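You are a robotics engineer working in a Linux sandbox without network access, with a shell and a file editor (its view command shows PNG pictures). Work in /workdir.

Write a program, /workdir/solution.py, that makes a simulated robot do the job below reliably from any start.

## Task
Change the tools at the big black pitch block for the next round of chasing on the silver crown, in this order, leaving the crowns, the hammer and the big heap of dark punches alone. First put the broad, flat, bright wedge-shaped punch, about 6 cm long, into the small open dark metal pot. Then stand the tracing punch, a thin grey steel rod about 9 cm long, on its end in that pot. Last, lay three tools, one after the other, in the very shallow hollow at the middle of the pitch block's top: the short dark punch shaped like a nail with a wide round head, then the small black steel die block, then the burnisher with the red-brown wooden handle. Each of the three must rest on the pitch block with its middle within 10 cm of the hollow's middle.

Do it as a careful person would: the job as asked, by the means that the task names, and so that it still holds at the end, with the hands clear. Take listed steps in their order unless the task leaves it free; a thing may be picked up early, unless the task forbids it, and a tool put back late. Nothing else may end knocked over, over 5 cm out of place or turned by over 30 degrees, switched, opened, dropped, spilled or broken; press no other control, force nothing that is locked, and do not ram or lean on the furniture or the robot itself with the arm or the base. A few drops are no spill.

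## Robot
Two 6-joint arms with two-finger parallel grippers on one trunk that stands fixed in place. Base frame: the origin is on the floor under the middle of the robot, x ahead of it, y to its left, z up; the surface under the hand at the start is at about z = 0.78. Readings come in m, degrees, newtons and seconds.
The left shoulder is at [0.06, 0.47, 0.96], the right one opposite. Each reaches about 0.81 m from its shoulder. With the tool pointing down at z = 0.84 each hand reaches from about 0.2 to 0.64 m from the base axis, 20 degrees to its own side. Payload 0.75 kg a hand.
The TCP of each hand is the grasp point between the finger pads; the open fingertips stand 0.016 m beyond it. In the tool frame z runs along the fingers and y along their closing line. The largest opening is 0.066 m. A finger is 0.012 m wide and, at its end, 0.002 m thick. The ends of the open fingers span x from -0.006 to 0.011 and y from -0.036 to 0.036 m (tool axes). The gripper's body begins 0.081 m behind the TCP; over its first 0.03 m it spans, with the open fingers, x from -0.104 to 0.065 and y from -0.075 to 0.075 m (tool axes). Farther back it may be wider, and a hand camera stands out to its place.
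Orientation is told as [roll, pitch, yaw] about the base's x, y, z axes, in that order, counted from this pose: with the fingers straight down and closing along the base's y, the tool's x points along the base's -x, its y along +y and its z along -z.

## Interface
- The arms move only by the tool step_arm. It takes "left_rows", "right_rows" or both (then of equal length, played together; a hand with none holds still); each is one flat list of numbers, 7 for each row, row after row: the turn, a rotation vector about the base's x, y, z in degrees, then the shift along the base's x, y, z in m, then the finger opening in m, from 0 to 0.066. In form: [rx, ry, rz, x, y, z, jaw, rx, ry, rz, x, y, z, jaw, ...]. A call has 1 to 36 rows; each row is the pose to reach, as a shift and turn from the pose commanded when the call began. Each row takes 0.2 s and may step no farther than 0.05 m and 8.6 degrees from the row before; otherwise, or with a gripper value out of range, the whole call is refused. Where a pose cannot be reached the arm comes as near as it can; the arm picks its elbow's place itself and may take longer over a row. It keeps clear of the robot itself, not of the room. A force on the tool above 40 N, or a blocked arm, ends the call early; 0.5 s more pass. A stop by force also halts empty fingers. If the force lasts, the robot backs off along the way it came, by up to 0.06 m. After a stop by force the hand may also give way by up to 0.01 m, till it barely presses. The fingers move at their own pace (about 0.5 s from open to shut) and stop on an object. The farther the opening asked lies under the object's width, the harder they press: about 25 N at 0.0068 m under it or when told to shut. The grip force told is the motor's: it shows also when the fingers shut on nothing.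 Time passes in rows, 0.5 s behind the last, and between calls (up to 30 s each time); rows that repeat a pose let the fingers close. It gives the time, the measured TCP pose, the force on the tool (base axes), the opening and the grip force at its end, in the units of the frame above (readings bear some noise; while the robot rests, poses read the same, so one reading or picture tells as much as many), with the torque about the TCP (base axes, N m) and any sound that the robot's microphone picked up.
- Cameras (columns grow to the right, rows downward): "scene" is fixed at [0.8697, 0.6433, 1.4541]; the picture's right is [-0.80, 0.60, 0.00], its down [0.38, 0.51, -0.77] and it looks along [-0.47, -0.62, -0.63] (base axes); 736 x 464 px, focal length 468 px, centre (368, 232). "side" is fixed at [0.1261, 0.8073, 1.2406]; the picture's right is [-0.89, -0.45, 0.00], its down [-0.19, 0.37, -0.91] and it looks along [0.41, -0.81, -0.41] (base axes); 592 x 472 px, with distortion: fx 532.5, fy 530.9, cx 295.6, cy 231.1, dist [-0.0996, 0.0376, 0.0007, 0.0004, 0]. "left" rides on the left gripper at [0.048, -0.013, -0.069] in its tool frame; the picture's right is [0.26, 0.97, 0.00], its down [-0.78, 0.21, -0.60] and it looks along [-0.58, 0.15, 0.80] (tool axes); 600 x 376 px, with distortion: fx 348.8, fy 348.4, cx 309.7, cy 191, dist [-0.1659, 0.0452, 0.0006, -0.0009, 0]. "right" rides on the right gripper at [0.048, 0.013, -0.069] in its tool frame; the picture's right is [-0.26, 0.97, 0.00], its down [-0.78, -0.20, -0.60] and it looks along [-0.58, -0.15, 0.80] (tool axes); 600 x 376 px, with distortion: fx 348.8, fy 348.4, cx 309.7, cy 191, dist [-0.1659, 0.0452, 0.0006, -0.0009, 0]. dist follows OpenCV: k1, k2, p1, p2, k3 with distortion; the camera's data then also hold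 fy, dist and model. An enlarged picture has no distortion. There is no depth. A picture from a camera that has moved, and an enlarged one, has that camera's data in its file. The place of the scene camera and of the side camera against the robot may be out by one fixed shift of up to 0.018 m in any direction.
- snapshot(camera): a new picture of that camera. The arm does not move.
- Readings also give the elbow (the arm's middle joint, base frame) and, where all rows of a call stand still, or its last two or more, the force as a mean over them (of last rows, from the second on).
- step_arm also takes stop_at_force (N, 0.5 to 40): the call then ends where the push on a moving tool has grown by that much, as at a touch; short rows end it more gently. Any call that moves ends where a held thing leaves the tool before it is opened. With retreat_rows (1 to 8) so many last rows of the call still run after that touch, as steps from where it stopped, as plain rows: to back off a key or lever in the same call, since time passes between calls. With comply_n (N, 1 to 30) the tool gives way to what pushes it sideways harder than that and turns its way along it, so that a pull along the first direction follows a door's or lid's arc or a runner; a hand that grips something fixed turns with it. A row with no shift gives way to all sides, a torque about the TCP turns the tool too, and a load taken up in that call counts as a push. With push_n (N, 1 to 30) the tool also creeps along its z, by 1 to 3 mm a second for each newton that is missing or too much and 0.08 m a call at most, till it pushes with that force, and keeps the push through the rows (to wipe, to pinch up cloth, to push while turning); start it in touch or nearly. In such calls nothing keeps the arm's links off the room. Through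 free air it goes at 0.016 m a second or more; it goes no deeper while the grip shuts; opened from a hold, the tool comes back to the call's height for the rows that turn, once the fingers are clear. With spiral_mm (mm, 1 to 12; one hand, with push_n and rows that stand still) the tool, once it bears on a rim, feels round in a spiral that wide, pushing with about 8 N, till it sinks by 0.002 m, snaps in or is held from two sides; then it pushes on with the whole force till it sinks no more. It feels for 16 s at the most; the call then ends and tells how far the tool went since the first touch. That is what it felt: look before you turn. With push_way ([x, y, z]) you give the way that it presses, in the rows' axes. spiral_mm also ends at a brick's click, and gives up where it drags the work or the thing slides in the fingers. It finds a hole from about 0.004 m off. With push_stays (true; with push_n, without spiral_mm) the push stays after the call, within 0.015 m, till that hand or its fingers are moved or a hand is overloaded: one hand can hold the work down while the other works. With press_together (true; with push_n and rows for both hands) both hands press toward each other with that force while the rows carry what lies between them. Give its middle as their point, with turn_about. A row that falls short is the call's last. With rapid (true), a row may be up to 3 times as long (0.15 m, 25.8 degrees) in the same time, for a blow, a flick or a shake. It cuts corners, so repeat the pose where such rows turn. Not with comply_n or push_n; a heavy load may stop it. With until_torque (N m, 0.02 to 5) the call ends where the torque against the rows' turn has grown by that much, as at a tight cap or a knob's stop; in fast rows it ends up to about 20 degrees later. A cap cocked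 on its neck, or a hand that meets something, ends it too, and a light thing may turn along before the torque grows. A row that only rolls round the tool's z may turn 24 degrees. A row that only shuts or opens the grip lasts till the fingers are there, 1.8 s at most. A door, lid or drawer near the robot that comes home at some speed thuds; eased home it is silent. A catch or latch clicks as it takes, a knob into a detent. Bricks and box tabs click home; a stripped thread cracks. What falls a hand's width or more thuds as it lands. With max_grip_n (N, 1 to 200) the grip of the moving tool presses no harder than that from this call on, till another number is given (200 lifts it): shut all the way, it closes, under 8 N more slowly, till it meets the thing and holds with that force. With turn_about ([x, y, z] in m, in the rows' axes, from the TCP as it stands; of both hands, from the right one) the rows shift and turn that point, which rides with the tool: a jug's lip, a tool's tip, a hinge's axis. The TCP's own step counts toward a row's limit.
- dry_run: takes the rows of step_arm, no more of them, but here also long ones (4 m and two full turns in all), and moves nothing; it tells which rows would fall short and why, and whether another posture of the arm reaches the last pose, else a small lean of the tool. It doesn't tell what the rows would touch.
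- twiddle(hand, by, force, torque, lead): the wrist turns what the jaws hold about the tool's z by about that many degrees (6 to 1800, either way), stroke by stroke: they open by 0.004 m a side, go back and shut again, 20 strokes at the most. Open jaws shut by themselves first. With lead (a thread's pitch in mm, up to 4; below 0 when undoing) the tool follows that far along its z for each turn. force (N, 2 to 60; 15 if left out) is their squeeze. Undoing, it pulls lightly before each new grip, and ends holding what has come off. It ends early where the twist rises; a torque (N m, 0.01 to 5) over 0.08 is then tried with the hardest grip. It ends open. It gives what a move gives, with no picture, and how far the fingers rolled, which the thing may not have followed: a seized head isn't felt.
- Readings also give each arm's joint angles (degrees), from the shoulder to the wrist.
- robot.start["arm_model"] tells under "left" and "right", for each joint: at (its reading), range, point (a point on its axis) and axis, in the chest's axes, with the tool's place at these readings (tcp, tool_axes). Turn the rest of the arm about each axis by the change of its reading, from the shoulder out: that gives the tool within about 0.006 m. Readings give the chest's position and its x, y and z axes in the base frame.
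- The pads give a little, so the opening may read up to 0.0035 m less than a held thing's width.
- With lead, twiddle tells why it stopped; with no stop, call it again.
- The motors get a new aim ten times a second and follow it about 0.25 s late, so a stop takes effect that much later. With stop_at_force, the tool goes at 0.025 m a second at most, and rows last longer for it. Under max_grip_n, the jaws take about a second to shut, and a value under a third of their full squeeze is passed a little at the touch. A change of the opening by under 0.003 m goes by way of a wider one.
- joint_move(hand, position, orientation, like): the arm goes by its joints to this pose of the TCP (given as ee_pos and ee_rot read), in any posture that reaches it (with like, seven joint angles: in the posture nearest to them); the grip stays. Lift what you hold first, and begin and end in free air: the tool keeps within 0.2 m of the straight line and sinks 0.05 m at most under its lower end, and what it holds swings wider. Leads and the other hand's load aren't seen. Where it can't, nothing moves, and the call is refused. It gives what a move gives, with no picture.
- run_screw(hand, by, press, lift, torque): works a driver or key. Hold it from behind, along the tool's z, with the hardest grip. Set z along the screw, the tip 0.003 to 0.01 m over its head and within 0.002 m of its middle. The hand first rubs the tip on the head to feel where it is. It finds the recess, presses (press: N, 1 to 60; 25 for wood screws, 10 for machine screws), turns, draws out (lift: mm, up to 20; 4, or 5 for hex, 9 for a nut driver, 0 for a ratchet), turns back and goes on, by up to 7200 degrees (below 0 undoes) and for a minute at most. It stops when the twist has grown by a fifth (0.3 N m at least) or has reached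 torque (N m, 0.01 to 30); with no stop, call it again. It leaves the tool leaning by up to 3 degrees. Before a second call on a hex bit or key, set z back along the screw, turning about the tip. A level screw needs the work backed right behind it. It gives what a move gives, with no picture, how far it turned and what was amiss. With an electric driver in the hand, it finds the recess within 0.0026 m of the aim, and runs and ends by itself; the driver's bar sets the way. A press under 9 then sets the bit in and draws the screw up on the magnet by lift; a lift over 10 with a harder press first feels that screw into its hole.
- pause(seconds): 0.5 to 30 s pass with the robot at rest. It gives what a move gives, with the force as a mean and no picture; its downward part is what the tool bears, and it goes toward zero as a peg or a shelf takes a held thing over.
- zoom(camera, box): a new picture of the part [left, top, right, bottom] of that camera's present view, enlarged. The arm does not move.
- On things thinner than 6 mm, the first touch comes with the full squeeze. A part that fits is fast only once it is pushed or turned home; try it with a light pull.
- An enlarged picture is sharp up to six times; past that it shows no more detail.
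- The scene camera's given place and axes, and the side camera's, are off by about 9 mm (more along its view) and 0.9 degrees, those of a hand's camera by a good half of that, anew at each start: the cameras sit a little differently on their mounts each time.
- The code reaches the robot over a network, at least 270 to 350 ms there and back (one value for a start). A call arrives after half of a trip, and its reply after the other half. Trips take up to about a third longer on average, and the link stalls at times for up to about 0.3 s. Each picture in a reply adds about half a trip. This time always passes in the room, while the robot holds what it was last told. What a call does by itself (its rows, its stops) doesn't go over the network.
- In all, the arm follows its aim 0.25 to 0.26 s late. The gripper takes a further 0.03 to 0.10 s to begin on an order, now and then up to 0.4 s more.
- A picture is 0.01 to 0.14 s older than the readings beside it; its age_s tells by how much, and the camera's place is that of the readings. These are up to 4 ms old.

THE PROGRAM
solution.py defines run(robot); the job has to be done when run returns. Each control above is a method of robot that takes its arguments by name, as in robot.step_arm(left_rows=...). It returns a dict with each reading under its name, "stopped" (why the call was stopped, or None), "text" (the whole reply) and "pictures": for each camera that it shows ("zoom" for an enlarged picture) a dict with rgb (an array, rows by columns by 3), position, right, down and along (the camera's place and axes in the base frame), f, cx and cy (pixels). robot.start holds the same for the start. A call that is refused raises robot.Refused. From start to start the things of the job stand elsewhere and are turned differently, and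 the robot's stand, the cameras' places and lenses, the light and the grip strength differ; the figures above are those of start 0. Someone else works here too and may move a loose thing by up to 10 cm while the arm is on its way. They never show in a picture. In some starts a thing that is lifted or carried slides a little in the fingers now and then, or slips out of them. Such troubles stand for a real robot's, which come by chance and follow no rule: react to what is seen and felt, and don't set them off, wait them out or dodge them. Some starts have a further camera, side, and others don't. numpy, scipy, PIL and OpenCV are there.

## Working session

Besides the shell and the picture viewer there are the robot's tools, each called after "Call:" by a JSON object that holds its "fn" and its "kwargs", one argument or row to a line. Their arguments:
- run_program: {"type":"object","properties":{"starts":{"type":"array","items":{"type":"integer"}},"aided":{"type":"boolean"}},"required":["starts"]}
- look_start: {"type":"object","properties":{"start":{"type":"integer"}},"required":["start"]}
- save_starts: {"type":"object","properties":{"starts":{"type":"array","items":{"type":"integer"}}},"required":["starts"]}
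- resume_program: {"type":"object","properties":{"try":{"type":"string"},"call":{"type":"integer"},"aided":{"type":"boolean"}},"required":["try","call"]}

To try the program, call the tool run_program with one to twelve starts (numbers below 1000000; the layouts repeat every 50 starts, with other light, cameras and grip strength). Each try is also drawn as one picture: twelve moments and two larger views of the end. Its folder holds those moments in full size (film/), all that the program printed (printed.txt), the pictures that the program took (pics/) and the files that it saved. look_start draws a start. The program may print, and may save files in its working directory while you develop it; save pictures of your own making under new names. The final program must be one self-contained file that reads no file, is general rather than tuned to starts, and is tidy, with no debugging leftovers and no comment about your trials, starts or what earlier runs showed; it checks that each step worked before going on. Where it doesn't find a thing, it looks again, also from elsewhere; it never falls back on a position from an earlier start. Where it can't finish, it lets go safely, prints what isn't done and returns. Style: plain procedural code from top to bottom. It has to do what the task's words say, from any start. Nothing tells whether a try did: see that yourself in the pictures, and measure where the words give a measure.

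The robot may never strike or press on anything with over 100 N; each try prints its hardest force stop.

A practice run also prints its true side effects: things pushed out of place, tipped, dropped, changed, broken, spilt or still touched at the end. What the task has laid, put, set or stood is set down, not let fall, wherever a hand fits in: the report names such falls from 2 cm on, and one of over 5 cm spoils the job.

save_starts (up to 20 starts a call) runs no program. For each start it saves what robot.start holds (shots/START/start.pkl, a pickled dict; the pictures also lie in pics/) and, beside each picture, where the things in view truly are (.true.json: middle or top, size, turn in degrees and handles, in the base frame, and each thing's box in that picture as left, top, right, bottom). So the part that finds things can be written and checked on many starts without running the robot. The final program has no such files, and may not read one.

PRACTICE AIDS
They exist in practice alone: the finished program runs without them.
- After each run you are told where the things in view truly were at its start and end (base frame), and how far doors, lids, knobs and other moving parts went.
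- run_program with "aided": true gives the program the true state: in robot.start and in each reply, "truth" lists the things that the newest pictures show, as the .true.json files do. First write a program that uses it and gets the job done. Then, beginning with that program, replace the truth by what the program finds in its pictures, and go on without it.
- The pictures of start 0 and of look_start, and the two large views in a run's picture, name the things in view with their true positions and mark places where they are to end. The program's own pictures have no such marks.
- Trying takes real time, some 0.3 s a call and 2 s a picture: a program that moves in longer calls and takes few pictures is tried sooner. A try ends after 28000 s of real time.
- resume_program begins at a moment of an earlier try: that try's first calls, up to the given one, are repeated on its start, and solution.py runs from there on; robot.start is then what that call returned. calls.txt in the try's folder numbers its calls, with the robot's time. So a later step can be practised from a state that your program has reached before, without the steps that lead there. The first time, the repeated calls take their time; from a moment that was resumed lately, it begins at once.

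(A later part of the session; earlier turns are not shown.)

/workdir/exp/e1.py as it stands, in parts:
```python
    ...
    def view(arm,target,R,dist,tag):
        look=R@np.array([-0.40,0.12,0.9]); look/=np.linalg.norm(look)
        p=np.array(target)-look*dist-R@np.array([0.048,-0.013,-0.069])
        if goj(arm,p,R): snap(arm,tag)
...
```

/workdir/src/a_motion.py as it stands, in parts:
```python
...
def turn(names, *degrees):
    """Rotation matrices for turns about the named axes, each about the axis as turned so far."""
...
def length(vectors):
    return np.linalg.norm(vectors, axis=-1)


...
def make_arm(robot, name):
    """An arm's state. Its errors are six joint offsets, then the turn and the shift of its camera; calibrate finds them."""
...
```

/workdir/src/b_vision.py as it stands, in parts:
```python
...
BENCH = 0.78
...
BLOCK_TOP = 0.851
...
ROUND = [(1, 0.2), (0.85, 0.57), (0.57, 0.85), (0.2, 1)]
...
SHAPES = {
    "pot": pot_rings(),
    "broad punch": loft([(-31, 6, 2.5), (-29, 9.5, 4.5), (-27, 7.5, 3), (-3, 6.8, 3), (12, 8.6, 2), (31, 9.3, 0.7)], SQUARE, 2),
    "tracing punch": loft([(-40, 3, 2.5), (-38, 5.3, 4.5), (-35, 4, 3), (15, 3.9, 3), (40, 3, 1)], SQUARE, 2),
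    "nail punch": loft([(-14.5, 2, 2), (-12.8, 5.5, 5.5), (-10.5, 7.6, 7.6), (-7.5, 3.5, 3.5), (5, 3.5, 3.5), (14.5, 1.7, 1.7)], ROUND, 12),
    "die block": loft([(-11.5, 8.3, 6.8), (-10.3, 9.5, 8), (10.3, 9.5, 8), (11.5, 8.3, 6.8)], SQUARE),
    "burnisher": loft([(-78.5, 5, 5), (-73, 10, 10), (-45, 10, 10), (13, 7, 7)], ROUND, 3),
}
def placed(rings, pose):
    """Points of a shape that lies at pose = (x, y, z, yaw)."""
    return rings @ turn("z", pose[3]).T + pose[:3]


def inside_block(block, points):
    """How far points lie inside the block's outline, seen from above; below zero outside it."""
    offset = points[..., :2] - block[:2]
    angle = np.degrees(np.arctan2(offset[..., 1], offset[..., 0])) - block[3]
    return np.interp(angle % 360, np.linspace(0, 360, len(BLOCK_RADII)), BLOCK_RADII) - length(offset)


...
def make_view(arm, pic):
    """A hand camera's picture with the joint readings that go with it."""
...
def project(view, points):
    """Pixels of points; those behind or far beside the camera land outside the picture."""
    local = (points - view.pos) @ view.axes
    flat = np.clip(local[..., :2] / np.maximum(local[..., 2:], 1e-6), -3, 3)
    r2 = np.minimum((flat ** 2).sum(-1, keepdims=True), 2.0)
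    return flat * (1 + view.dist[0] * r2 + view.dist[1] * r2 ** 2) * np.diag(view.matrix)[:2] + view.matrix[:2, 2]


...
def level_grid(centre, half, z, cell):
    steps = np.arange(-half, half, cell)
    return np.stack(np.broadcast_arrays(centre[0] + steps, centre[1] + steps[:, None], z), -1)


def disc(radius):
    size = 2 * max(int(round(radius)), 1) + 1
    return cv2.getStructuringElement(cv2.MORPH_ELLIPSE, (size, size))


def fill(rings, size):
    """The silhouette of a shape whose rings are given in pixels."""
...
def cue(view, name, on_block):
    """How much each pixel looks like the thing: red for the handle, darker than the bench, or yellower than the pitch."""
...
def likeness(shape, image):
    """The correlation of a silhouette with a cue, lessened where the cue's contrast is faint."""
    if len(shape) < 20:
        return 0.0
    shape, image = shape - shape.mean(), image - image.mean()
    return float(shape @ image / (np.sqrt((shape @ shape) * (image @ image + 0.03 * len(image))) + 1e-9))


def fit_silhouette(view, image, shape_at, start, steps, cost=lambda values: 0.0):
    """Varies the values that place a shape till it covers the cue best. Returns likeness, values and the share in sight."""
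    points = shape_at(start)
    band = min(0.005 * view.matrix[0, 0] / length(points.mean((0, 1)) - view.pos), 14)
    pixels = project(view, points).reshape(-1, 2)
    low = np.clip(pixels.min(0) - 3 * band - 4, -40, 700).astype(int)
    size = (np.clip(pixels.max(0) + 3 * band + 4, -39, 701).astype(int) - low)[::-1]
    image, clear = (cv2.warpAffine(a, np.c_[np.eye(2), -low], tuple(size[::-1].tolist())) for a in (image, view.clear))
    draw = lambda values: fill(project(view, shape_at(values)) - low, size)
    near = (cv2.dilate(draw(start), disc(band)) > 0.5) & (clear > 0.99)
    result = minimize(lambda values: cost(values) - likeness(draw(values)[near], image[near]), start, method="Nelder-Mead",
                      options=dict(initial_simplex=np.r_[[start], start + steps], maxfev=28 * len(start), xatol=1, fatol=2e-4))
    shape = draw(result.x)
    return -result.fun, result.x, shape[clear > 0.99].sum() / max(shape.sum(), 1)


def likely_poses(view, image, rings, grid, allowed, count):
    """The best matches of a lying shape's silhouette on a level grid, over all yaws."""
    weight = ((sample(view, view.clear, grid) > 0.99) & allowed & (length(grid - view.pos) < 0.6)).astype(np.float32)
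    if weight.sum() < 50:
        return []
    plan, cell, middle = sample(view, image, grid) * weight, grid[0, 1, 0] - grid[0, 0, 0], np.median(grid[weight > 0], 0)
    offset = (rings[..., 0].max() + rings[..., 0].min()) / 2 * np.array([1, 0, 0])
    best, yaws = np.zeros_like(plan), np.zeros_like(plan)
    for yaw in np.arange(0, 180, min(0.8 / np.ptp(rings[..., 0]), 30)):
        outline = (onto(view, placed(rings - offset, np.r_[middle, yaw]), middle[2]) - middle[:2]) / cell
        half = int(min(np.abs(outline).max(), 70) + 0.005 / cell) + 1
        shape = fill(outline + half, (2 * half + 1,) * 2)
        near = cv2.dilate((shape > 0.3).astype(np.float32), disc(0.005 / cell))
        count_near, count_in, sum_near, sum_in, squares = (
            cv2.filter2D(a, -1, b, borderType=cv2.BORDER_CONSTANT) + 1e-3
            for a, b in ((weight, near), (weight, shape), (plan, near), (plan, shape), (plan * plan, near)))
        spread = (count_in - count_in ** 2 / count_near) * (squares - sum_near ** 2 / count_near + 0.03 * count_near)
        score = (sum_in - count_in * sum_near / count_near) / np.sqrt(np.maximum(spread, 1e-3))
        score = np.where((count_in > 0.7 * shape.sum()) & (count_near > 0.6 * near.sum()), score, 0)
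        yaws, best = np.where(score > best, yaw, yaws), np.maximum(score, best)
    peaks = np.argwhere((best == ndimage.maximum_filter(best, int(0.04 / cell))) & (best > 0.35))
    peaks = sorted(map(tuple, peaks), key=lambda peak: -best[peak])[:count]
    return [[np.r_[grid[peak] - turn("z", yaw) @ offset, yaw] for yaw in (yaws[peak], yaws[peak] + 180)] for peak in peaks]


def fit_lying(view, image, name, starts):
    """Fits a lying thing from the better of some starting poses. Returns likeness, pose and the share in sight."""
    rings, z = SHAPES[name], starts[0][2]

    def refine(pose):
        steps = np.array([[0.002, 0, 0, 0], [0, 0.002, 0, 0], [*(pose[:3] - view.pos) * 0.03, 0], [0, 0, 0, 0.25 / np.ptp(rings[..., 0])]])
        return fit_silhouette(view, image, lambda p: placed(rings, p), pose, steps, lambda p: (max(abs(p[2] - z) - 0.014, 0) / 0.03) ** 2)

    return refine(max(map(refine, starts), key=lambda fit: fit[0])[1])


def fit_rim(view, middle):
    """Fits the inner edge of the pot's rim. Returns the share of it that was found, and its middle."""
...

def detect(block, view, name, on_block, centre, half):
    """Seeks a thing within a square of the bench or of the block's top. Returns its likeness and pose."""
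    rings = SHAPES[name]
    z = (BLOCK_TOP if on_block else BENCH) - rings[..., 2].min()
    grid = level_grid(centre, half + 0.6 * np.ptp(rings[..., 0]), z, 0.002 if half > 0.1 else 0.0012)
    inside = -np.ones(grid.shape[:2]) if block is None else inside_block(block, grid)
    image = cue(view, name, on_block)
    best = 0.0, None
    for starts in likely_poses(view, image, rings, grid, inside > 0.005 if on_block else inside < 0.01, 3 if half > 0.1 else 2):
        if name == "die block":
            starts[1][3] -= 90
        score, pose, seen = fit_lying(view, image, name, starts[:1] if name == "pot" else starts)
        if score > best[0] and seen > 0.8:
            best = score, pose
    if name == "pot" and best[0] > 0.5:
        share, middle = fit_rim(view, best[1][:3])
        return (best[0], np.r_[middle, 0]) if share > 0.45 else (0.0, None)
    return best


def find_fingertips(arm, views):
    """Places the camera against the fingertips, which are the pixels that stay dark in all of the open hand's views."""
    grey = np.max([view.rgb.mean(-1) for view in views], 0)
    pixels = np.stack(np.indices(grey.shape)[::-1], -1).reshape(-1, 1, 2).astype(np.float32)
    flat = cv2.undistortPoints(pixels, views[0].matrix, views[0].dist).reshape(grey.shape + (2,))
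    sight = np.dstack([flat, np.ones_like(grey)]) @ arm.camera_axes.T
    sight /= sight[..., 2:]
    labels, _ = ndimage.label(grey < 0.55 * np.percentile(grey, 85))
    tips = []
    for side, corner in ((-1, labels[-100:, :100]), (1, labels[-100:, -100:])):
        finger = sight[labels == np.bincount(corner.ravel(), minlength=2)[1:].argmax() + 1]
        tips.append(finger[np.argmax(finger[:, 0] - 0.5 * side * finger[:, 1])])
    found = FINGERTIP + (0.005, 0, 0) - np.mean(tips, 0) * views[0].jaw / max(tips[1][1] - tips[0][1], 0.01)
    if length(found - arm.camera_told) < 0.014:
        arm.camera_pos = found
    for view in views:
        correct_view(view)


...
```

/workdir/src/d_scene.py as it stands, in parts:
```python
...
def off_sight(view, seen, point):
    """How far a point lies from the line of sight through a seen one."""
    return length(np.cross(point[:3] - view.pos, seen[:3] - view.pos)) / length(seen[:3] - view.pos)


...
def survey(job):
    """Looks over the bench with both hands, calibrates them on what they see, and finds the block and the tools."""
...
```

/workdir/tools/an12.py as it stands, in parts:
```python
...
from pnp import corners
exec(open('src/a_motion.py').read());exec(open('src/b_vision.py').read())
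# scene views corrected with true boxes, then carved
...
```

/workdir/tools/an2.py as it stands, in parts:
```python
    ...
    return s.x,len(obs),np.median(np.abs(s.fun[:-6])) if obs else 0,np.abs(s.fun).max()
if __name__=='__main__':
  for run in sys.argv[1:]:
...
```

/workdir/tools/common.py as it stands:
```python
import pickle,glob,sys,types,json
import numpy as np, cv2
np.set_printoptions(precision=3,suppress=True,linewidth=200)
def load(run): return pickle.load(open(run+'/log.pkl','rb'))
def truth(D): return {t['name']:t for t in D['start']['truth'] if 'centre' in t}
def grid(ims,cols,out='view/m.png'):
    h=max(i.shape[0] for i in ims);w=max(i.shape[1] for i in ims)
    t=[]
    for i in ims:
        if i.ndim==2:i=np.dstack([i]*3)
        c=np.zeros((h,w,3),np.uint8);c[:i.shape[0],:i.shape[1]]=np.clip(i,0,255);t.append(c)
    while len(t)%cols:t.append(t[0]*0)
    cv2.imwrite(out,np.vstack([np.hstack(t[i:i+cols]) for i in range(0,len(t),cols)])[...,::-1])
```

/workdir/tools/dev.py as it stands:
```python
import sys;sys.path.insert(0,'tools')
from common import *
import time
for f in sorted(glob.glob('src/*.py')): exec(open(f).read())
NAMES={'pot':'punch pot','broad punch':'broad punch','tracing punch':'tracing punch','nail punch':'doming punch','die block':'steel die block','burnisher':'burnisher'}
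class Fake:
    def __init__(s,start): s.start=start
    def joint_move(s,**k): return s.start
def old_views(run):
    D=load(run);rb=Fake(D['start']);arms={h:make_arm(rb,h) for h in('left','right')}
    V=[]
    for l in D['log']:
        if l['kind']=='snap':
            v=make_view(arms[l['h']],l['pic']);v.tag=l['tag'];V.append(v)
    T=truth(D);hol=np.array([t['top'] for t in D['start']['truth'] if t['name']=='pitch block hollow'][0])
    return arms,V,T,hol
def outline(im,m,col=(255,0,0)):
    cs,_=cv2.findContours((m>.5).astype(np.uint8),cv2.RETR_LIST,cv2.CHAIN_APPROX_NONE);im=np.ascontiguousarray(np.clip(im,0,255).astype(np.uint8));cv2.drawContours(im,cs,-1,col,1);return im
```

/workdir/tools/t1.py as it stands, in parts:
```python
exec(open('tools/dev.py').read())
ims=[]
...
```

Call:
{"fn": "run_program", "kwargs": {
  "starts": [52,3,4,5,9,13,16,18],
  "aided": true
}}

```text
start 52: the program ran to its end; ended at 88 s after 42 calls; force stops 0; side effects: none; picture: runs/010_start52/film.png
truly, at the start (base frame, m): broad punch middle [0.48, 0.03, 0.854], turned -90.0 degrees; punch pot middle [0.752, 0.311, 0.807], turned 152.0 degrees; tracing punch middle [0.44, -0.09, 0.854], turned -90.0 degrees; punch pot top [0.752, 0.311, 0.784], turned 152.0 degrees; doming punch middle [0.428, 0.357, 0.785], turned -106.0 degrees; pitch block hollow top [0.555, -0.028, 0.842], turned 90.0 degrees; steel die block middle [0.353, 0.272, 0.788], turned 26.0 degrees; burnisher middle [0.488, -0.557, 0.788], turned -123.0 degrees; pitch block middle [0.518, -0.027, 0.819], turned 90.0 degrees; scale tare button middle [0.594, 0.485, 0.799], slid to -0.0 (shut 0.0, open 0.002)
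truly, at the end (base frame, m): broad punch middle [0.48, 0.03, 0.854], turned -90.0 degrees; punch pot middle [0.752, 0.311, 0.807], turned 152.0 degrees; tracing punch middle [0.44, -0.09, 0.854], turned -90.0 degrees; punch pot top [0.752, 0.311, 0.784], turned 152.0 degrees; doming punch middle [0.428, 0.357, 0.785], turned -106.0 degrees; pitch block hollow top [0.555, -0.028, 0.842], turned 90.0 degrees; steel die block middle [0.353, 0.272, 0.788], turned 26.0 degrees; burnisher middle [0.488, -0.557, 0.788], turned -123.0 degrees; silver offcut middle [0.544, 0.005, 0.843], turned 90.0 degrees; pitch block middle [0.518, -0.027, 0.819], turned 90.0 degrees
truly, parts that move: scale tare button slides from 0 (shut) to 2 (open) mm: -0 at the start, -0 to -0 on the way, -0 at the end
73.8349039554596 None [array([0., 0., 0., 0., 0., 0., 0., 0., 0., 0., 0., 0.]), array([0., 0., 0., 0., 0., 0., 0., 0., 0., 0., 0., 0.])]

start 3: the program ran to its end; ended at 88 s after 42 calls; force stops 0; side effects: none; picture: runs/010_start3/film.png
truly, at the start (base frame, m): broad punch middle [0.48, 0.03, 0.854], turned -90.0 degrees; punch pot middle [0.684, 0.313, 0.807], turned -24.0 degrees; tracing punch middle [0.44, -0.09, 0.854], turned -90.0 degrees; punch pot top [0.684, 0.313, 0.784], turned -24.0 degrees; doming punch middle [0.54, 0.295, 0.785], turned 1.0 degrees; pitch block hollow top [0.555, -0.028, 0.842], turned 90.0 degrees; steel die block middle [0.393, 0.368, 0.788], turned 154.0 degrees; burnisher middle [0.668, -0.369, 0.788], turned -19.0 degrees; pitch block middle [0.518, -0.027, 0.819], turned 90.0 degrees; scale tare button middle [0.594, 0.485, 0.799], slid to -0.0 (shut 0.0, open 0.002); middle left upper drawer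 middle [0.477, -0.225, 0.637], slid to 0.0 (shut 0.0, open 0.34)
truly, at the end (base frame, m): broad punch middle [0.48, 0.03, 0.854], turned -90.0 degrees; punch pot middle [0.684, 0.313, 0.807], turned -24.0 degrees; tracing punch middle [0.44, -0.09, 0.854], turned -90.0 degrees; punch pot top [0.684, 0.313, 0.784], turned -24.0 degrees; doming punch middle [0.54, 0.295, 0.785], turned 1.0 degrees; pitch block hollow top [0.555, -0.028, 0.842], turned 90.0 degrees; steel die block middle [0.393, 0.368, 0.788], turned 154.0 degrees; burnisher middle [0.668, -0.369, 0.788], turned -19.0 degrees; silver offcut middle [0.544, 0.005, 0.843], turned 90.0 degrees; pitch block middle [0.518, -0.027, 0.819], turned 90.0 degrees
truly, parts that move: scale tare button slides from 0 (shut) to 2 (open) mm: -0 at the start, -0 to -0 on the way, -0 at the end; middle left upper drawer slides from 0 (shut) to 340 (open) mm: 0 at the start, 0 to 0 on the way, 0 at the end
75.0858633518219 None [array([0., 0., 0., 0., 0., 0., 0., 0., 0., 0., 0., 0.]), array([0., 0., 0., 0., 0., 0., 0., 0., 0., 0., 0., 0.])]

start 4: the program ran to its end; ended at 87 s after 42 calls; force stops 0; side effects: none; picture: runs/010_start4/film.png
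truly, at the start (base frame, m): broad punch middle [0.48, 0.03, 0.854], turned -90.0 degrees; punch pot middle [0.701, 0.291, 0.807], turned 27.0 degrees; tracing punch middle [0.44, -0.09, 0.854], turned -90.0 degrees; punch pot top [0.701, 0.291, 0.784], turned 27.0 degrees; doming punch middle [0.506, 0.283, 0.785], turned -100.0 degrees; pitch block hollow top [0.555, -0.028, 0.842], turned 90.0 degrees; steel die block middle [0.364, 0.267, 0.788], turned 19.0 degrees; burnisher middle [0.498, -0.54, 0.788], turned -143.0 degrees; pitch block middle [0.518, -0.027, 0.819], turned 90.0 degrees; silver offcut middle [0.544, 0.005, 0.843], turned 90.0 degrees; middle left upper drawer middle [0.477, -0.225, 0.637], slid to 0.0 (shut 0.0, open 0.34); scale tare button middle [0.594, 0.485, 0.799], slid to -0.0 (shut 0.0, open 0.002)
truly, at the end (base frame, m): broad punch middle [0.48, 0.03, 0.854], turned -90.0 degrees; punch pot middle [0.701, 0.291, 0.807], turned 27.0 degrees; tracing punch middle [0.44, -0.09, 0.854], turned -90.0 degrees; punch pot top [0.701, 0.291, 0.784], turned 27.0 degrees; doming punch middle [0.506, 0.283, 0.785], turned -100.0 degrees; pitch block hollow top [0.555, -0.028, 0.842], turned 90.0 degrees; steel die block middle [0.364, 0.267, 0.788], turned 19.0 degrees; burnisher middle [0.498, -0.54, 0.788], turned -143.0 degrees; silver offcut middle [0.544, 0.005, 0.843], turned 90.0 degrees; pitch block middle [0.518, -0.027, 0.819], turned 90.0 degrees
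truly, parts that move: middle left upper drawer slides from 0 (shut) to 340 (open) mm: 0 at the start, 0 to 0 on the way, 0 at the end; scale tare button slides from 0 (shut) to 2 (open) mm: -0 at the start, -0 to -0 on the way, -0 at the end
72.28451323509216 None [array([0., 0., 0., 0., 0., 0., 0., 0., 0., 0., 0., 0.]), array([0., 0., 0., 0., 0., 0., 0., 0., 0., 0., 0., 0.])]

start 5: the program ran to its end; ended at 91 s after 42 calls; force stops 0; side effects: none; picture: runs/010_start5/film.png
truly, at the start (base frame, m): broad punch middle [0.43, 0.08, 0.854], turned -90.0 degrees; punch pot middle [0.565, 0.444, 0.807], turned -139.0 degrees; tracing punch middle [0.39, -0.04, 0.854], turned -90.0 degrees; punch pot top [0.565, 0.444, 0.784], turned -139.0 degrees; doming punch middle [0.495, 0.351, 0.785], turned 133.0 degrees; pitch block hollow top [0.505, 0.022, 0.842], turned 90.0 degrees; steel die block middle [0.306, 0.397, 0.788], turned -13.0 degrees; burnisher middle [0.474, -0.504, 0.788], turned -149.0 degrees; pointed punch middle [0.675, -0.731, 0.782], turned 134.0 degrees; pointed punch middle [0.68, -0.73, 0.782], turned 135.0 degrees; liner punch middle [0.704, -0.709, 0.783], turned 162.0 degrees; silver offcut middle [0.494, 0.055, 0.843], turned 90.0 degrees; green plastic cap middle [0.722, -0.665, 0.785], turned -111.0 degrees; liner punch middle [0.703, -0.742, 0.785], turned 145.0 degrees; wooden box lid middle [0.588, -0.934, 0.841], turned to -0.0 degrees (shut 0.0, open 100.0); liner punch middle [0.725, -0.691, 0.783], turned -113.0 degrees
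truly, at the end (base frame, m): broad punch middle [0.43, 0.08, 0.854], turned -90.0 degrees; punch pot middle [0.565, 0.444, 0.807], turned -139.0 degrees; tracing punch middle [0.39, -0.04, 0.854], turned -90.0 degrees; punch pot top [0.565, 0.444, 0.784], turned -139.0 degrees; doming punch middle [0.495, 0.351, 0.785], turned 133.0 degrees; pitch block hollow top [0.505, 0.022, 0.842], turned 90.0 degrees; steel die block middle [0.306, 0.397, 0.788], turned -13.0 degrees; burnisher middle [0.474, -0.504, 0.788], turned -149.0 degrees; silver offcut middle [0.494, 0.055, 0.843], turned 90.0 degrees; pitch block middle [0.468, 0.023, 0.819], turned 90.0 degrees
truly, parts that move: wooden box lid turns from 0 (shut) to 100 (open) degrees: -0 at the start, -0 to -0 on the way, -0 at the end; scale tare button slides from 0 (shut) to 2 (open) mm: -0 at the start, -0 to -0 on the way, -0 at the end
89.74536466598511 None [array([0., 0., 0., 0., 0., 0., 0., 0., 0., 0., 0., 0.]), array([0., 0., 0., 0., 0., 0., 0., 0., 0., 0., 0., 0.])]

start 9: the program ran to its end; ended at 89 s after 42 calls; force stops 0; side effects: none; picture: runs/010_start9/film.png
truly, at the start (base frame, m): broad punch middle [0.53, 0.03, 0.854], turned -90.0 degrees; punch pot middle [0.737, 0.381, 0.807], turned 176.0 degrees; tracing punch middle [0.49, -0.09, 0.854], turned -90.0 degrees; punch pot top [0.737, 0.381, 0.784], turned 176.0 degrees; doming punch middle [0.567, 0.323, 0.785], turned 107.0 degrees; pitch block hollow top [0.605, -0.028, 0.842], turned 90.0 degrees; steel die block middle [0.434, 0.338, 0.788], turned -99.0 degrees; burnisher middle [0.538, -0.394, 0.788], turned -171.0 degrees; pitch block middle [0.568, -0.027, 0.819], turned 90.0 degrees
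truly, at the end (base frame, m): broad punch middle [0.53, 0.03, 0.854], turned -90.0 degrees; punch pot middle [0.737, 0.381, 0.807], turned 176.0 degrees; tracing punch middle [0.49, -0.09, 0.854], turned -90.0 degrees; punch pot top [0.737, 0.381, 0.784], turned 176.0 degrees; doming punch middle [0.567, 0.323, 0.785], turned 107.0 degrees; pitch block hollow top [0.605, -0.028, 0.842], turned 90.0 degrees; steel die block middle [0.434, 0.338, 0.788], turned -99.0 degrees; burnisher middle [0.538, -0.394, 0.788], turned -171.0 degrees; pitch block middle [0.568, -0.027, 0.819], turned 90.0 degrees
truly, parts that move: scale tare button slides from 0 (shut) to 2 (open) mm: -0 at the start, -0 to -0 on the way, -0 at the end; middle left upper drawer slides from 0 (shut) to 340 (open) mm: 0 at the start, 0 to 0 on the way, 0 at the end; far left upper drawer slides from 0 (shut) to 340 (open) mm: 0 at the start, 0 to 0 on the way, 0 at the end
84.77063512802124 None [array([0., 0., 0., 0., 0., 0., 0., 0., 0., 0., 0., 0.]), array([0., 0., 0., 0., 0., 0., 0., 0., 0., 0., 0., 0.])]

start 13: the program ran to its end; ended at 86 s after 42 calls; force stops 0; side effects: none; picture: runs/010_start13/film.png
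truly, at the start (base frame, m): broad punch middle [0.48, 0.03, 0.854], turned -90.0 degrees; punch pot middle [0.67, 0.309, 0.807], turned -70.0 degrees; tracing punch middle [0.44, -0.09, 0.854], turned -90.0 degrees; punch pot top [0.67, 0.309, 0.784], turned -70.0 degrees; doming punch middle [0.445, 0.342, 0.785], turned 55.0 degrees; pitch block hollow top [0.555, -0.028, 0.842], turned 90.0 degrees; steel die block middle [0.374, 0.281, 0.788], turned 42.0 degrees; burnisher middle [0.497, -0.411, 0.788], turned -160.0 degrees; pitch block middle [0.518, -0.027, 0.819], turned 90.0 degrees; silver offcut middle [0.544, 0.005, 0.843], turned 90.0 degrees; scale tare button middle [0.594, 0.485, 0.799], slid to -0.0 (shut 0.0, open 0.002); middle left upper drawer middle [0.477, -0.225, 0.637], slid to 0.0 (shut 0.0, open 0.34)
truly, at the end (base frame, m): broad punch middle [0.48, 0.03, 0.854], turned -90.0 degrees; punch pot middle [0.67, 0.309, 0.807], turned -70.0 degrees; tracing punch middle [0.44, -0.09, 0.854], turned -90.0 degrees; punch pot top [0.67, 0.309, 0.784], turned -70.0 degrees; doming punch middle [0.445, 0.342, 0.785], turned 55.0 degrees; pitch block hollow top [0.555, -0.028, 0.842], turned 90.0 degrees; steel die block middle [0.374, 0.281, 0.788], turned 42.0 degrees; burnisher middle [0.497, -0.411, 0.788], turned -160.0 degrees; silver offcut middle [0.544, 0.005, 0.843], turned 90.0 degrees; pitch block middle [0.518, -0.027, 0.819], turned 90.0 degrees
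truly, parts that move: scale tare button slides from 0 (shut) to 2 (open) mm: -0 at the start, -0 to -0 on the way, -0 at the end; middle left upper drawer slides from 0 (shut) to 340 (open) mm: 0 at the start, 0 to 0 on the way, 0 at the end
76.85063862800598 None [array([0., 0., 0., 0., 0., 0., 0., 0., 0., 0., 0., 0.]), array([0., 0., 0., 0., 0., 0., 0., 0., 0., 0., 0., 0.])]

start 16: the program ran to its end; ended at 88 s after 42 calls; force stops 0; side effects: none; picture: runs/010_start16/film.png
truly, at the start (base frame, m): broad punch middle [0.48, 0.03, 0.854], turned -90.0 degrees; punch pot middle [0.63, 0.388, 0.807], turned 39.0 degrees; tracing punch middle [0.44, -0.09, 0.854], turned -90.0 degrees; punch pot top [0.63, 0.388, 0.784], turned 39.0 degrees; doming punch middle [0.533, 0.298, 0.785], turned 5.0 degrees; pitch block hollow top [0.555, -0.028, 0.842], turned 90.0 degrees; steel die block middle [0.407, 0.373, 0.788], turned 59.0 degrees; burnisher middle [0.559, -0.412, 0.788], turned 95.0 degrees; pitch block middle [0.518, -0.027, 0.819], turned 90.0 degrees; silver offcut middle [0.544, 0.005, 0.843], turned 90.0 degrees
truly, at the end (base frame, m): broad punch middle [0.48, 0.03, 0.854], turned -90.0 degrees; punch pot middle [0.63, 0.388, 0.807], turned 39.0 degrees; tracing punch middle [0.44, -0.09, 0.854], turned -90.0 degrees; punch pot top [0.63, 0.388, 0.784], turned 39.0 degrees; doming punch middle [0.533, 0.298, 0.785], turned 5.0 degrees; pitch block hollow top [0.555, -0.028, 0.842], turned 90.0 degrees; steel die block middle [0.407, 0.373, 0.788], turned 59.0 degrees; burnisher middle [0.559, -0.412, 0.788], turned 95.0 degrees; silver offcut middle [0.544, 0.005, 0.843], turned 90.0 degrees; pitch block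 middle [0.518, -0.027, 0.819], turned 90.0 degrees
truly, parts that move: scale tare button slides from 0 (shut) to 2 (open) mm: -0 at the start, -0 to -0 on the way, -0 at the end; far left upper drawer slides from 0 (shut) to 340 (open) mm: 0 at the start, 0 to 0 on the way, 0 at the end; middle left upper drawer slides from 0 (shut) to 340 (open) mm: 0 at the start, 0 to 0 on the way, 0 at the end
86.59446120262146 None [array([0., 0., 0., 0., 0., 0., 0., 0., 0., 0., 0., 0.]), array([0., 0., 0., 0., 0., 0., 0., 0., 0., 0., 0., 0.])]

start 18: the program ran to its end; ended at 88 s after 42 calls; force stops 0; side effects: none; picture: runs/010_start18/film.png
truly, at the start (base frame, m): broad punch middle [0.53, 0.08, 0.854], turned -90.0 degrees; punch pot middle [0.782, 0.407, 0.807], turned -51.0 degrees; tracing punch middle [0.49, -0.04, 0.854], turned -90.0 degrees; punch pot top [0.782, 0.407, 0.784], turned -51.0 degrees; doming punch middle [0.555, 0.348, 0.785], turned 108.0 degrees; pitch block hollow top [0.605, 0.022, 0.842], turned 90.0 degrees; steel die block middle [0.445, 0.318, 0.788], turned 59.0 degrees; burnisher middle [0.541, -0.322, 0.788], turned 150.0 degrees; pitch block middle [0.568, 0.023, 0.819], turned 90.0 degrees; silver offcut middle [0.594, 0.055, 0.843], turned 90.0 degrees; scale tare button middle [0.644, 0.535, 0.799], slid to -0.0 (shut 0.0, open 0.002); middle left upper drawer middle [0.527, -0.175, 0.637], slid to 0.0 (shut 0.0, open 0.34)
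truly, at the end (base frame, m): broad punch middle [0.53, 0.08, 0.854], turned -90.0 degrees; punch pot middle [0.782, 0.407, 0.807], turned -51.0 degrees; tracing punch middle [0.49, -0.04, 0.854], turned -90.0 degrees; punch pot top [0.782, 0.407, 0.784], turned -51.0 degrees; doming punch middle [0.555, 0.348, 0.785], turned 108.0 degrees; pitch block hollow top [0.605, 0.022, 0.842], turned 90.0 degrees; steel die block middle [0.445, 0.318, 0.788], turned 59.0 degrees; burnisher middle [0.541, -0.322, 0.788], turned 150.0 degrees; silver offcut middle [0.594, 0.055, 0.843], turned 90.0 degrees; pitch block middle [0.568, 0.023, 0.819], turned 90.0 degrees
truly, parts that move: scale tare button slides from 0 (shut) to 2 (open) mm: -0 at the start, -0 to -0 on the way, -0 at the end; middle left upper drawer slides from 0 (shut) to 340 (open) mm: 0 at the start, 0 to 0 on the way, 0 at the end; far left upper drawer slides from 0 (shut) to 340 (open) mm: 0 at the start, 0 to 0 on the way, 0 at the end
82.0433828830719 None [array([0., 0., 0., 0., 0., 0., 0., 0., 0., 0., 0., 0.]), array([0., 0., 0., 0., 0., 0., 0., 0., 0., 0., 0., 0.])]
```

```bash
cd /workdir; cat > tools/t2.py <<'E'
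exec(open('tools/dev.py').read())
np.set_printoptions(precision=1)
def replay(run):
    global look_at
    D=load(run);rb=Fake(D['start']);it=iter([l for l in D['log'] if l['kind']=='snap'])
    job=SimpleNamespace(arms=[make_arm(rb,'left'),make_arm(rb,'right')],block=None,things={},records=[],potted=[],specks=np.zeros((0,3)),views=[])
    def look_at(job,arm,*a):
        l=next(it);assert l['h']==arm.name;v=make_view(arm,l['pic']);job.views.append(v);return v
    survey(job)
    T=truth(D);hol=np.array([t['top'] for t in D['start']['truth'] if t['name']=='pitch block hollow'][0])
    return job,T,hol
def one(run):
    t=time.time();job,T,hol=replay(run)
    out='%s %.0fs block %s specks %s\n'%(run,time.time()-t,(job.block-np.r_[hol[:2],0,0])*[1000,1000,0,1],(job.specks-hol).round(3).tolist()[:6])
    for n in SHAPES:
        if n not in job.things: out+='   %s MISSING\n'%n;continue
        th=job.things[n];c=np.r_[T[NAMES[n]]['centre'],T[NAMES[n]]['yaw']]
        if n=='pot':c[2]=.835
        e=(th.pose-c)*[1000,1000,1000,1];e[3]=(e[3]+180)%360-180 if n not in('pot','die block') else (e[3]+45)%90-45
        out+='   %-14s %s %s\n'%(n,e,[int(s.score*100) for s in th.sightings])
    for a in job.arms:a.robot=None
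    pickle.dump((job,T,hol),open(run+'/job.pkl','wb'))
    return out
if __name__=='__main__':
    import multiprocessing as mp;cv2.setNumThreads(1)
    runs=sys.argv[1:] or sorted(glob.glob('runs/009_*')+glob.glob('runs/010_*'))
    with mp.Pool(2) as p:
        for o in p.imap(one,runs): print(o,end='')
E
OMP_NUM_THREADS=1 python tools/t2.py
```

```text
runs/009_start0 56s block [ 5.3  1.5  0.  -1. ] specks []
   pot            [3.3 2.  0.  1.2] [73, 73, 72, 69, 68, 65]
   broad punch    [3.8 3.2 1.7 2.4] [82, 75, 73, 71]
   tracing punch  [ 3.7  1.6  1.5 -0. ] [85, 83, 77, 66]
   nail punch     [2.5 1.7 0.  0.7] [76, 76, 74, 72, 65]
   die block      [ 6.2  2.8 -0.8  3. ] [82, 79, 77, 75]
   burnisher      [ 8.4  4.3 -0.5  0.9] [82, 82, 81, 80]
runs/010_start13 60s block [ 0.5  0.2  0.  -0.3] specks []
   pot            [  0.7   2.3   0.3 -16.6] [81, 66, 66]
   broad punch    [-207.3    5.   -70.5   -3.5] [87]
   tracing punch  [3.7 2.8 0.3 0.5] [84, 77, 62]
   nail punch     [-161.4 -814.7    0.3   35.8] [76]
   die block      [ 1.6  4.1 -0.4 -1.8] [82, 82, 78]
   burnisher      [ 7.4  3.4 -0.4  0.7] [82, 81, 80, 79, 79, 79]
runs/010_start16 58s block [-1.3 -2.3  0.  -0.6] specks []
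   pot            [ -1.4  -1.4   0.1 -38.9] [73, 71, 66, 64]
   broad punch    [-212.5   14.9  -70.5   -2.4] [90]
   tracing punch  [-0.3 -2.5  1.9  0.5] [85, 85, 76, 69, 66]
   nail punch     [-1.9 -0.7 -0.1 -1.9] [79, 74, 74, 71, 68]
   die block      [-0.8 -5.   0.1  3.4] [78, 74, 73, 71]
   burnisher      [ 2.2 -7.5 -0.2  0.4] [81, 79, 78, 77, 76, 69]
runs/010_start18 54s block [ 0.5 -1.8  0.  -1.4] specks []
   pot            [  5.2  -1.5  -0.1 -36.4] [76]
   broad punch    [ 3.2 -0.3 -1.  -3.2] [79, 78, 73, 70, 65]
   tracing punch  [ 2.8 -0.9  0.9  1.2] [83, 79, 77, 68]
   nail punch     [1.4 0.  0.3 0.6] [79, 78, 77, 76, 76, 70]
   die block      [ 3.6 -1.5 -0.3  8.7] [80, 79, 76, 71]
   burnisher      [ 5.2 -0.2 -0.3  0.5] [79, 79, 77, 73, 70]
runs/010_start3 55s block [-5.5  0.4  0.  -0.7] specks []
   pot            [-5.7  2.4  0.1 27.7] [76, 68, 65]
   broad punch    [-3.5  2.8  2.9  2.5] [84, 77, 70]
   tracing punch  [-4.2  1.8  2.1 -1. ] [85, 77, 72]
   nail punch     [-6.9  2.3 -0.1 -2.1] [79, 77, 75, 73]
   die block      [-3.1  2.2 -0.1 -1. ] [84, 81, 80, 78]
   burnisher      [-6.4  4.6 -0.5  0.9] [84, 82, 81, 75]
runs/010_start4 59s block [-3.1 -1.9  0.  -0.9] specks []
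   pot            [ -2.2  -0.3  -0.1 -28.9] [69, 69]
   broad punch    [-1.   0.9  0.7  2.7] [84, 76, 73]
   tracing punch  [-1.   0.3  0.6  0.6] [85, 75, 62, 62]
   nail punch     [-0.9  0.5  0.2 -0.2] [78, 78, 74]
   die block      [ 0.7  0.2 -0.1 -1.7] [87, 83, 82]
   burnisher      [ 3.5  6.2 -0.4  1.1] [86, 83, 81]
runs/010_start5 53s block [ 0.8  0.5  0.  -1. ] specks []
   pot            [  0.3  -0.4  -0.3 -38.6] [75, 69]
   broad punch    [0.8 2.5 2.8 0.2] [81, 68]
   tracing punch  [ 0.3  2.4 -0.2 -0.6] [82, 72, 64]
   nail punch     [0.2 1.4 0.3 1.8] [82, 76, 75]
   die block      [ 3.2  1.7 -0.1  0.3] [87, 87, 79]
   burnisher      [ 4.7  0.2 -0.5  0. ] [83, 80, 80]
runs/010_start52 54s block [-1.  -0.3  0.  -1.6] specks []
   pot            [-0.3  1.1  0.  29.7] [70, 62]
   broad punch    [-0.7  1.9  1.6  2.6] [84, 79, 78, 65]
   tracing punch  [-0.1  0.4  0.9 -0.3] [85, 78, 68, 67]
   nail punch     [ 0.1  1.1 -0.1 -5.5] [79, 78, 74, 69]
   die block      [ 1.2  1.5  0.  -0.4] [80, 80, 76]
   burnisher      [ 3.4  6.  -0.2 -1.4] [79, 78]
runs/010_start9 59s block [-5.9 -3.3  0.  -0.9] specks []
   pot            [-1.8 -0.7 -0.   6.3] [78]
   broad punch    [-2.6 -1.5  0.   3.8] [81, 80, 73, 72, 64]
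   tracing punch  [-2.3 -1.1  1.7  0.1] [84, 82, 79, 69, 67, 64]
   nail punch     [-3.2 -0.3  0.2 -0.7] [78, 78, 77, 76, 69]
   die block      [-0.7 -0.2 -0.3 -3.8] [83, 80, 75, 66]
   burnisher      [ 4.4  0.5  0.5 -0.2] [83, 81, 80, 78, 77]
```

```bash
cd /workdir; cat > tools/t3.py <<'E'
exec(open('tools/dev.py').read())
def crop(v,name,pose,size=180):
    P=project(v,placed(SHAPES[name],pose));c=P.reshape(-1,2).mean(0);h=max(np.ptp(P.reshape(-1,2),axis=0).max()*.9,25);k=size/2/h
    im=cv2.warpAffine(v.rgb,np.c_[np.eye(2)*k,size/2-c*k],(size,size),flags=cv2.INTER_CUBIC)
    return outline(im,fill((P-c)*k+size/2,(size,size)),(0,255,0))
def pose_of(s):
    w=s.view.axes@s.way;return np.r_[s.view.pos+s.view.axes@s.place,np.degrees(np.arctan2(w[1],w[0]))]
if __name__=='__main__':
  ims=[]
  for n in SHAPES:
    for run in sorted(glob.glob('runs/009_*')+glob.glob('runs/010_*')):
        job,T,hol=pickle.load(open(run+'/job.pkl','rb'));s=job.things[n].sightings[0];ims.append(crop(s.view,n,pose_of(s)))
  grid(ims,9)
E
python tools/t3.py
```

```text
(no output)
```

View /workdir/view/m.png

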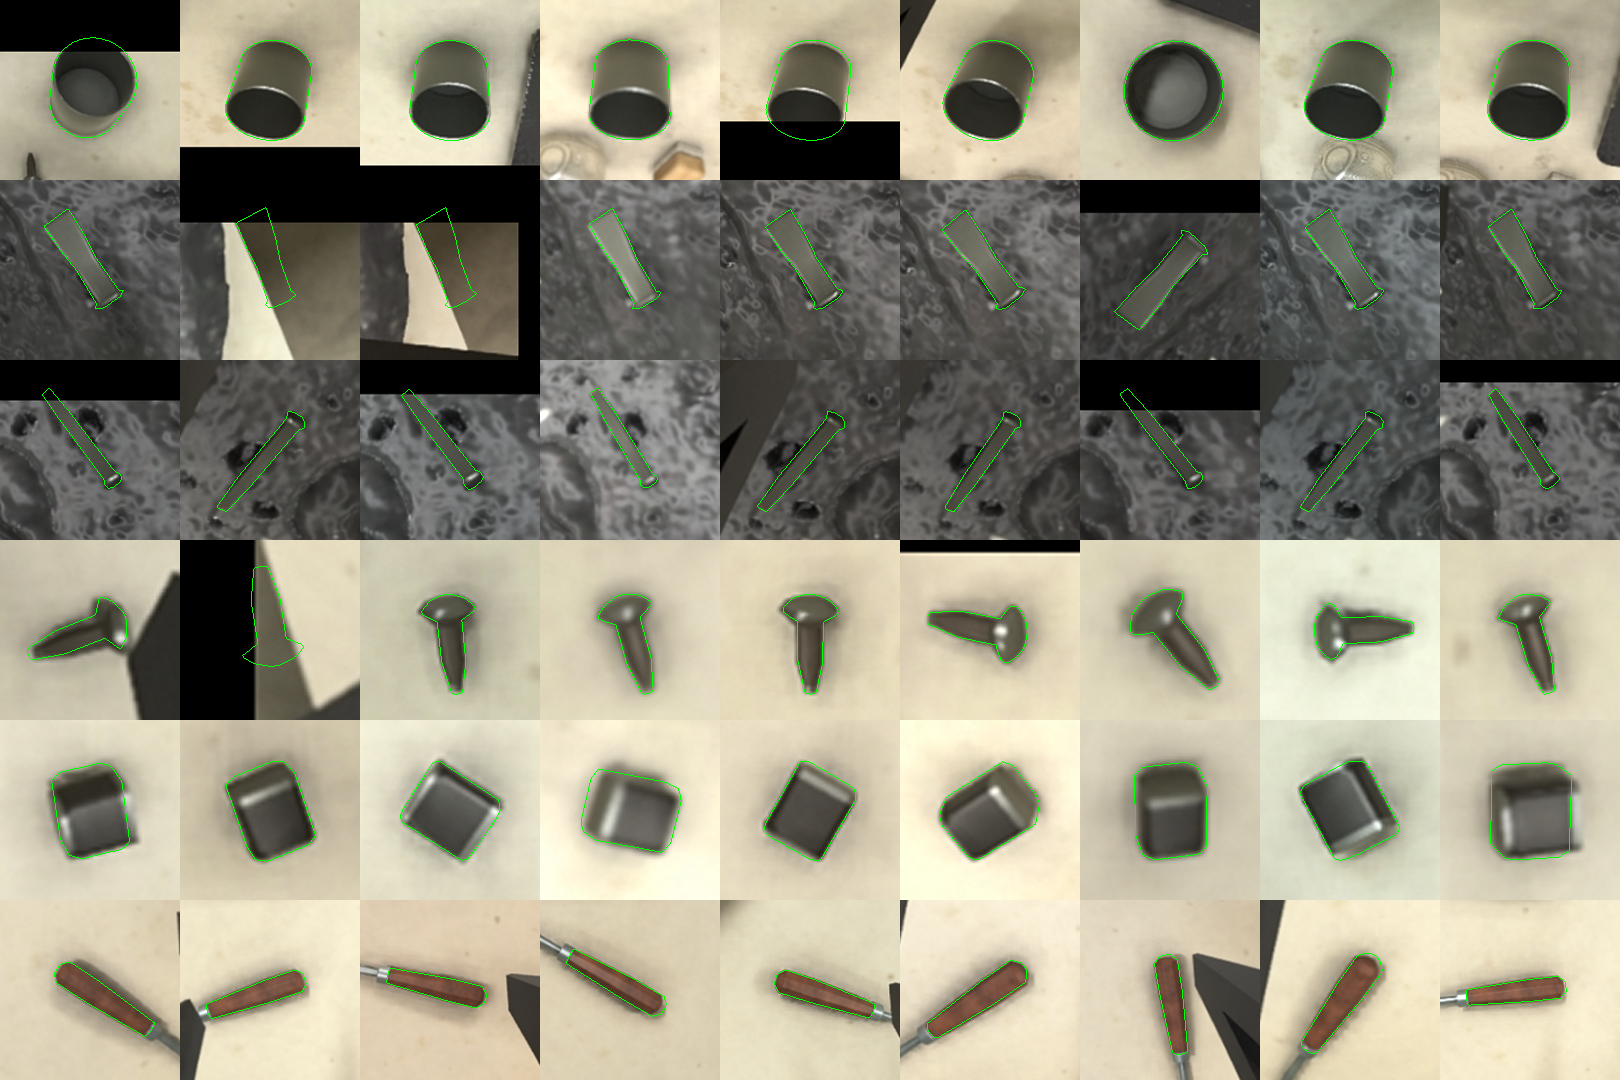

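```bash
cd /workdir; python - <<'E'
s=open('src/b_vision.py').read()
s=s.replace('(-45, 10, 10), (13, 7, 7)], ROUND, 3)','(-48, 10, 10), (2, 7, 7)], ROUND, 3)')
s=s.replace('0.03 * len(image)','0.012 * len(image)').replace('0.03 * count_near','0.012 * count_near')
i=s.index('def fit_silhouette');j=s.index('def likely_poses')
s=s[:i]+'''def fit_silhouette(view, image, shape_at, start, steps, cost=lambda values: 0.0):
    """Varies the values that place a shape till it covers the cue best.

    The result tells the likeness, the values, the share of the shape's place that is in sight, and the likeness
    over wider surroundings, which is low where the match is only a piece of something larger.
    """
    points = shape_at(start)
    band = min(0.005 * view.matrix[0, 0] / length(points.mean((0, 1)) - view.pos), 12)
    pixels = project(view, points).reshape(-1, 2)
    low = np.clip(pixels.min(0) - 3 * band - 4, -40, 700).astype(int)
    size = (np.clip(pixels.max(0) + 3 * band + 4, -39, 701).astype(int) - low)[::-1]
    image, clear = (cv2.warpAffine(a, np.c_[np.eye(2), -low], tuple(size[::-1].tolist())) for a in (image, view.clear))
    draw = lambda values: fill(project(view, shape_at(values)) - low, size)
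    around = lambda shape, width: cv2.dilate(shape, disc(width)) > 0.5
    near = around(draw(start), band) & (clear > 0.99)
    result = minimize(lambda values: cost(values) - likeness(draw(values)[near], image[near]), start, method="Nelder-Mead",
                      options=dict(initial_simplex=np.r_[[start], start + steps], maxfev=25 * len(start), xatol=1, fatol=4e-4))
    shape = draw(result.x)
    wide = around(shape, 2.5 * band) & (clear > 0.99)
    return SimpleNamespace(score=-result.fun, pose=result.x, seen=clear[around(shape, band / 2)].sum() / max(around(shape, band / 2).sum(), 1),
                           alone=likeness(shape[wide], image[wide]), view=view)


'''+s[j:]
s=s.replace('''    """Fits a lying thing from the better of some starting poses. Returns likeness, pose and the share in sight."""''','''    """Fits a lying thing from the better of some starting poses."""''')
s=s.replace('return refine(max(map(refine, starts), key=lambda fit: fit[0])[1])','return refine(max(map(refine, starts), key=lambda match: match.score).pose)')
i=s.index('def detect');j=s.index('def find_fingertips')
s=s[:i]+'''def detect(block, view, name, on_block, centre, half):
    """The matches of a thing within a square of the bench or of the block's top."""
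    rings, wide = SHAPES[name], half > 0.08
    z = (BLOCK_TOP if on_block else BENCH) - rings[..., 2].min()
    grid = level_grid(centre, half + 0.6 * np.ptp(rings[..., 0]), z, 0.002 if wide else 0.0012)
    inside = -np.ones(grid.shape[:2]) if block is None else inside_block(block, grid)
    image = cue(view, name, on_block)
    matches = []
    for starts in likely_poses(view, image, rings, grid, inside > 0.005 if on_block else inside < 0.01, 3 if wide else 2):
        if name == "die block":
            starts[1][3] -= 90
        match = fit_lying(view, image, name, starts[:1] if name == "pot" else starts)
        if name == "pot" and match.score > 0.5:
            match.alone, match.pose[:3] = fit_rim(view, match.pose[:3])
        matches.append(match)
    return matches


'''+s[j:]
open('src/b_vision.py','w').write(s)
E
cat > tools/t4.py <<'E'
exec(open('tools/dev.py').read())
def one(run):
    job,T,hol=pickle.load(open(run+'/job.pkl','rb'));R=[]
    for k,v in enumerate(job.views):
        for n in SHAPES:
            c=np.array(T[NAMES[n]]['centre'])
            if n=='pot':c[2]=.835
            for ob in (False,True):
                if ob!=(k%9>=6) or (ob and n=='pot'):continue
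                t=time.time();M=detect(job.block,v,n,ob,(.55,0 if ob else v.arm.shoulder[1]*.85),.27);t=time.time()-t
                for m in M:
                    cen=m.pose[:3]+turn('z',m.pose[3])[:,0]*(-.038 if n=='burnisher' else 0)
                    other=[o for o in SHAPES if off_sight(v,cen,np.array(T[NAMES[o]]['centre']))<.03]
                    ok=off_sight(v,m.pose,c)<.012
                    R.append((n,ob,ok,m.score,m.seen,m.alone,length(m.pose[:3]-v.pos)/length(c-v.pos),other,run,k,m.pose,t))
    return R
if __name__=='__main__':
    import multiprocessing as mp;cv2.setNumThreads(1)
    with mp.Pool(2) as p: R=sum(p.map(one,sorted(glob.glob('runs/009_*')+glob.glob('runs/010_*'))),[])
    pickle.dump(R,open('R.pkl','wb'));np.set_printoptions(precision=2)
    for n in SHAPES:
        for ob in(False,True):
            A=np.array([r[3:7] for r in R if r[:3]==(n,ob,True) and r[4]>.85])
            F=sorted([r for r in R if r[:3]==(n,ob,False) and r[4]>.85],key=lambda r:-min(r[3],r[5]+.1))
            print(n,'block' if ob else 'bench',len(A),*(['score',np.percentile(A[:,0],[0,10,50]),'alone',np.percentile(A[:,2],[0,10,50]),'range %.3f %.3f'%(np.median(A[:,3]),A[:,3].std())] if len(A) else []))
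            print('     false',[(round(float(r[3]),2),round(float(r[5]),2),*r[7]) for r in F if r[7]][:2],[(round(float(r[3]),2),round(float(r[5]),2),r[10][:2].round(2).tolist()) for r in F if not r[7]][:3])
E
time OMP_NUM_THREADS=1 python tools/t4.py
```

```text
pot bench 28 score [0.54 0.71 0.78] alone [0.56 0.67 0.77] range 1.006 0.011
     false [(0.41, 0.58, 'burnisher')] [(0.46, 0.36, [0.26, -0.52]), (0.45, 0.35, [0.7, 0.53]), (0.79, 0.34, [0.77, 0.51])]
pot block 0
     false [] []
broad punch bench 0
     false [(0.68, 0.6, 'burnisher'), (0.63, 0.66, 'burnisher')] [(0.78, 0.72, [0.47, 0.67]), (0.73, 0.64, [0.49, -0.53]), (0.72, 0.6, [0.45, -0.52])]
broad punch block 36 score [0.71 0.76 0.83] alone [0.73 0.77 0.81] range 1.013 0.012
     false [] [(0.74, 0.7, [0.61, 0.25]), (0.65, 0.56, [0.4, 0.09]), (0.64, 0.65, [0.75, -0.08])]
tracing punch bench 0
     false [(0.69, 0.58, 'burnisher'), (0.68, 0.59, 'burnisher')] [(0.76, 0.75, [0.51, 0.66]), (0.71, 0.71, [0.55, 0.66]), (0.73, 0.61, [0.48, 0.67])]
tracing punch block 42 score [0.59 0.7  0.78] alone [0.55 0.65 0.73] range 0.987 0.020
     false [(0.61, 0.68, 'broad punch'), (0.6, 0.67, 'broad punch')] [(0.79, 0.76, [0.59, 0.23]), (0.89, 0.58, [0.29, 0.01]), (0.6, 0.58, [0.27, -0.14])]
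nail punch bench 45 score [0.59 0.73 0.8 ] alone [0.58 0.71 0.81] range 0.963 0.018
     false [(0.6, 0.54, 'burnisher'), (0.6, 0.5, 'burnisher')] [(0.72, 0.61, [0.49, -0.3]), (0.68, 0.59, [0.5, -0.31]), (0.65, 0.58, [0.49, -0.3])]
nail punch block 3 score [0.61 0.61 0.62] alone [0.62 0.62 0.64] range 0.844 0.010
     false [(0.79, 0.8, 'tracing punch'), (0.74, 0.69, 'tracing punch')] [(0.74, 0.68, [0.55, -0.24]), (0.73, 0.67, [0.49, -0.16]), (0.73, 0.67, [0.44, -0.06])]
die block bench 31 score [0.72 0.76 0.85] alone [0.78 0.82 0.87] range 0.999 0.028
     false [(0.75, 0.81, 'nail punch'), (0.74, 0.8, 'nail punch')] [(0.8, 0.83, [0.52, -0.5]), (0.79, 0.85, [0.6, -0.35]), (0.72, 0.62, [0.8, -0.62])]
die block block 0
     false [(0.76, 0.71, 'broad punch'), (0.75, 0.71, 'broad punch')] [(0.76, 0.69, [0.77, 0.1]), (0.73, 0.7, [0.44, -0.1]), (0.72, 0.69, [0.49, -0.14])]
burnisher bench 39 score [0.83 0.87 0.9 ] alone [0.87 0.9  0.92] range 0.989 0.016
     false [] [(0.64, 0.7, [0.67, 0.66]), (0.59, 0.69, [0.27, -0.28]), (0.59, 0.5, [0.27, 0.2])]
burnisher block 0
     false [] [(0.43, 0.37, [0.31, -0.06]), (0.42, 0.53, [0.26, 0.1]), (0.37, 0.4, [0.29, -0.04])]
real	6m38.002s
user	11m32.427s
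sys	0m15.576s
```

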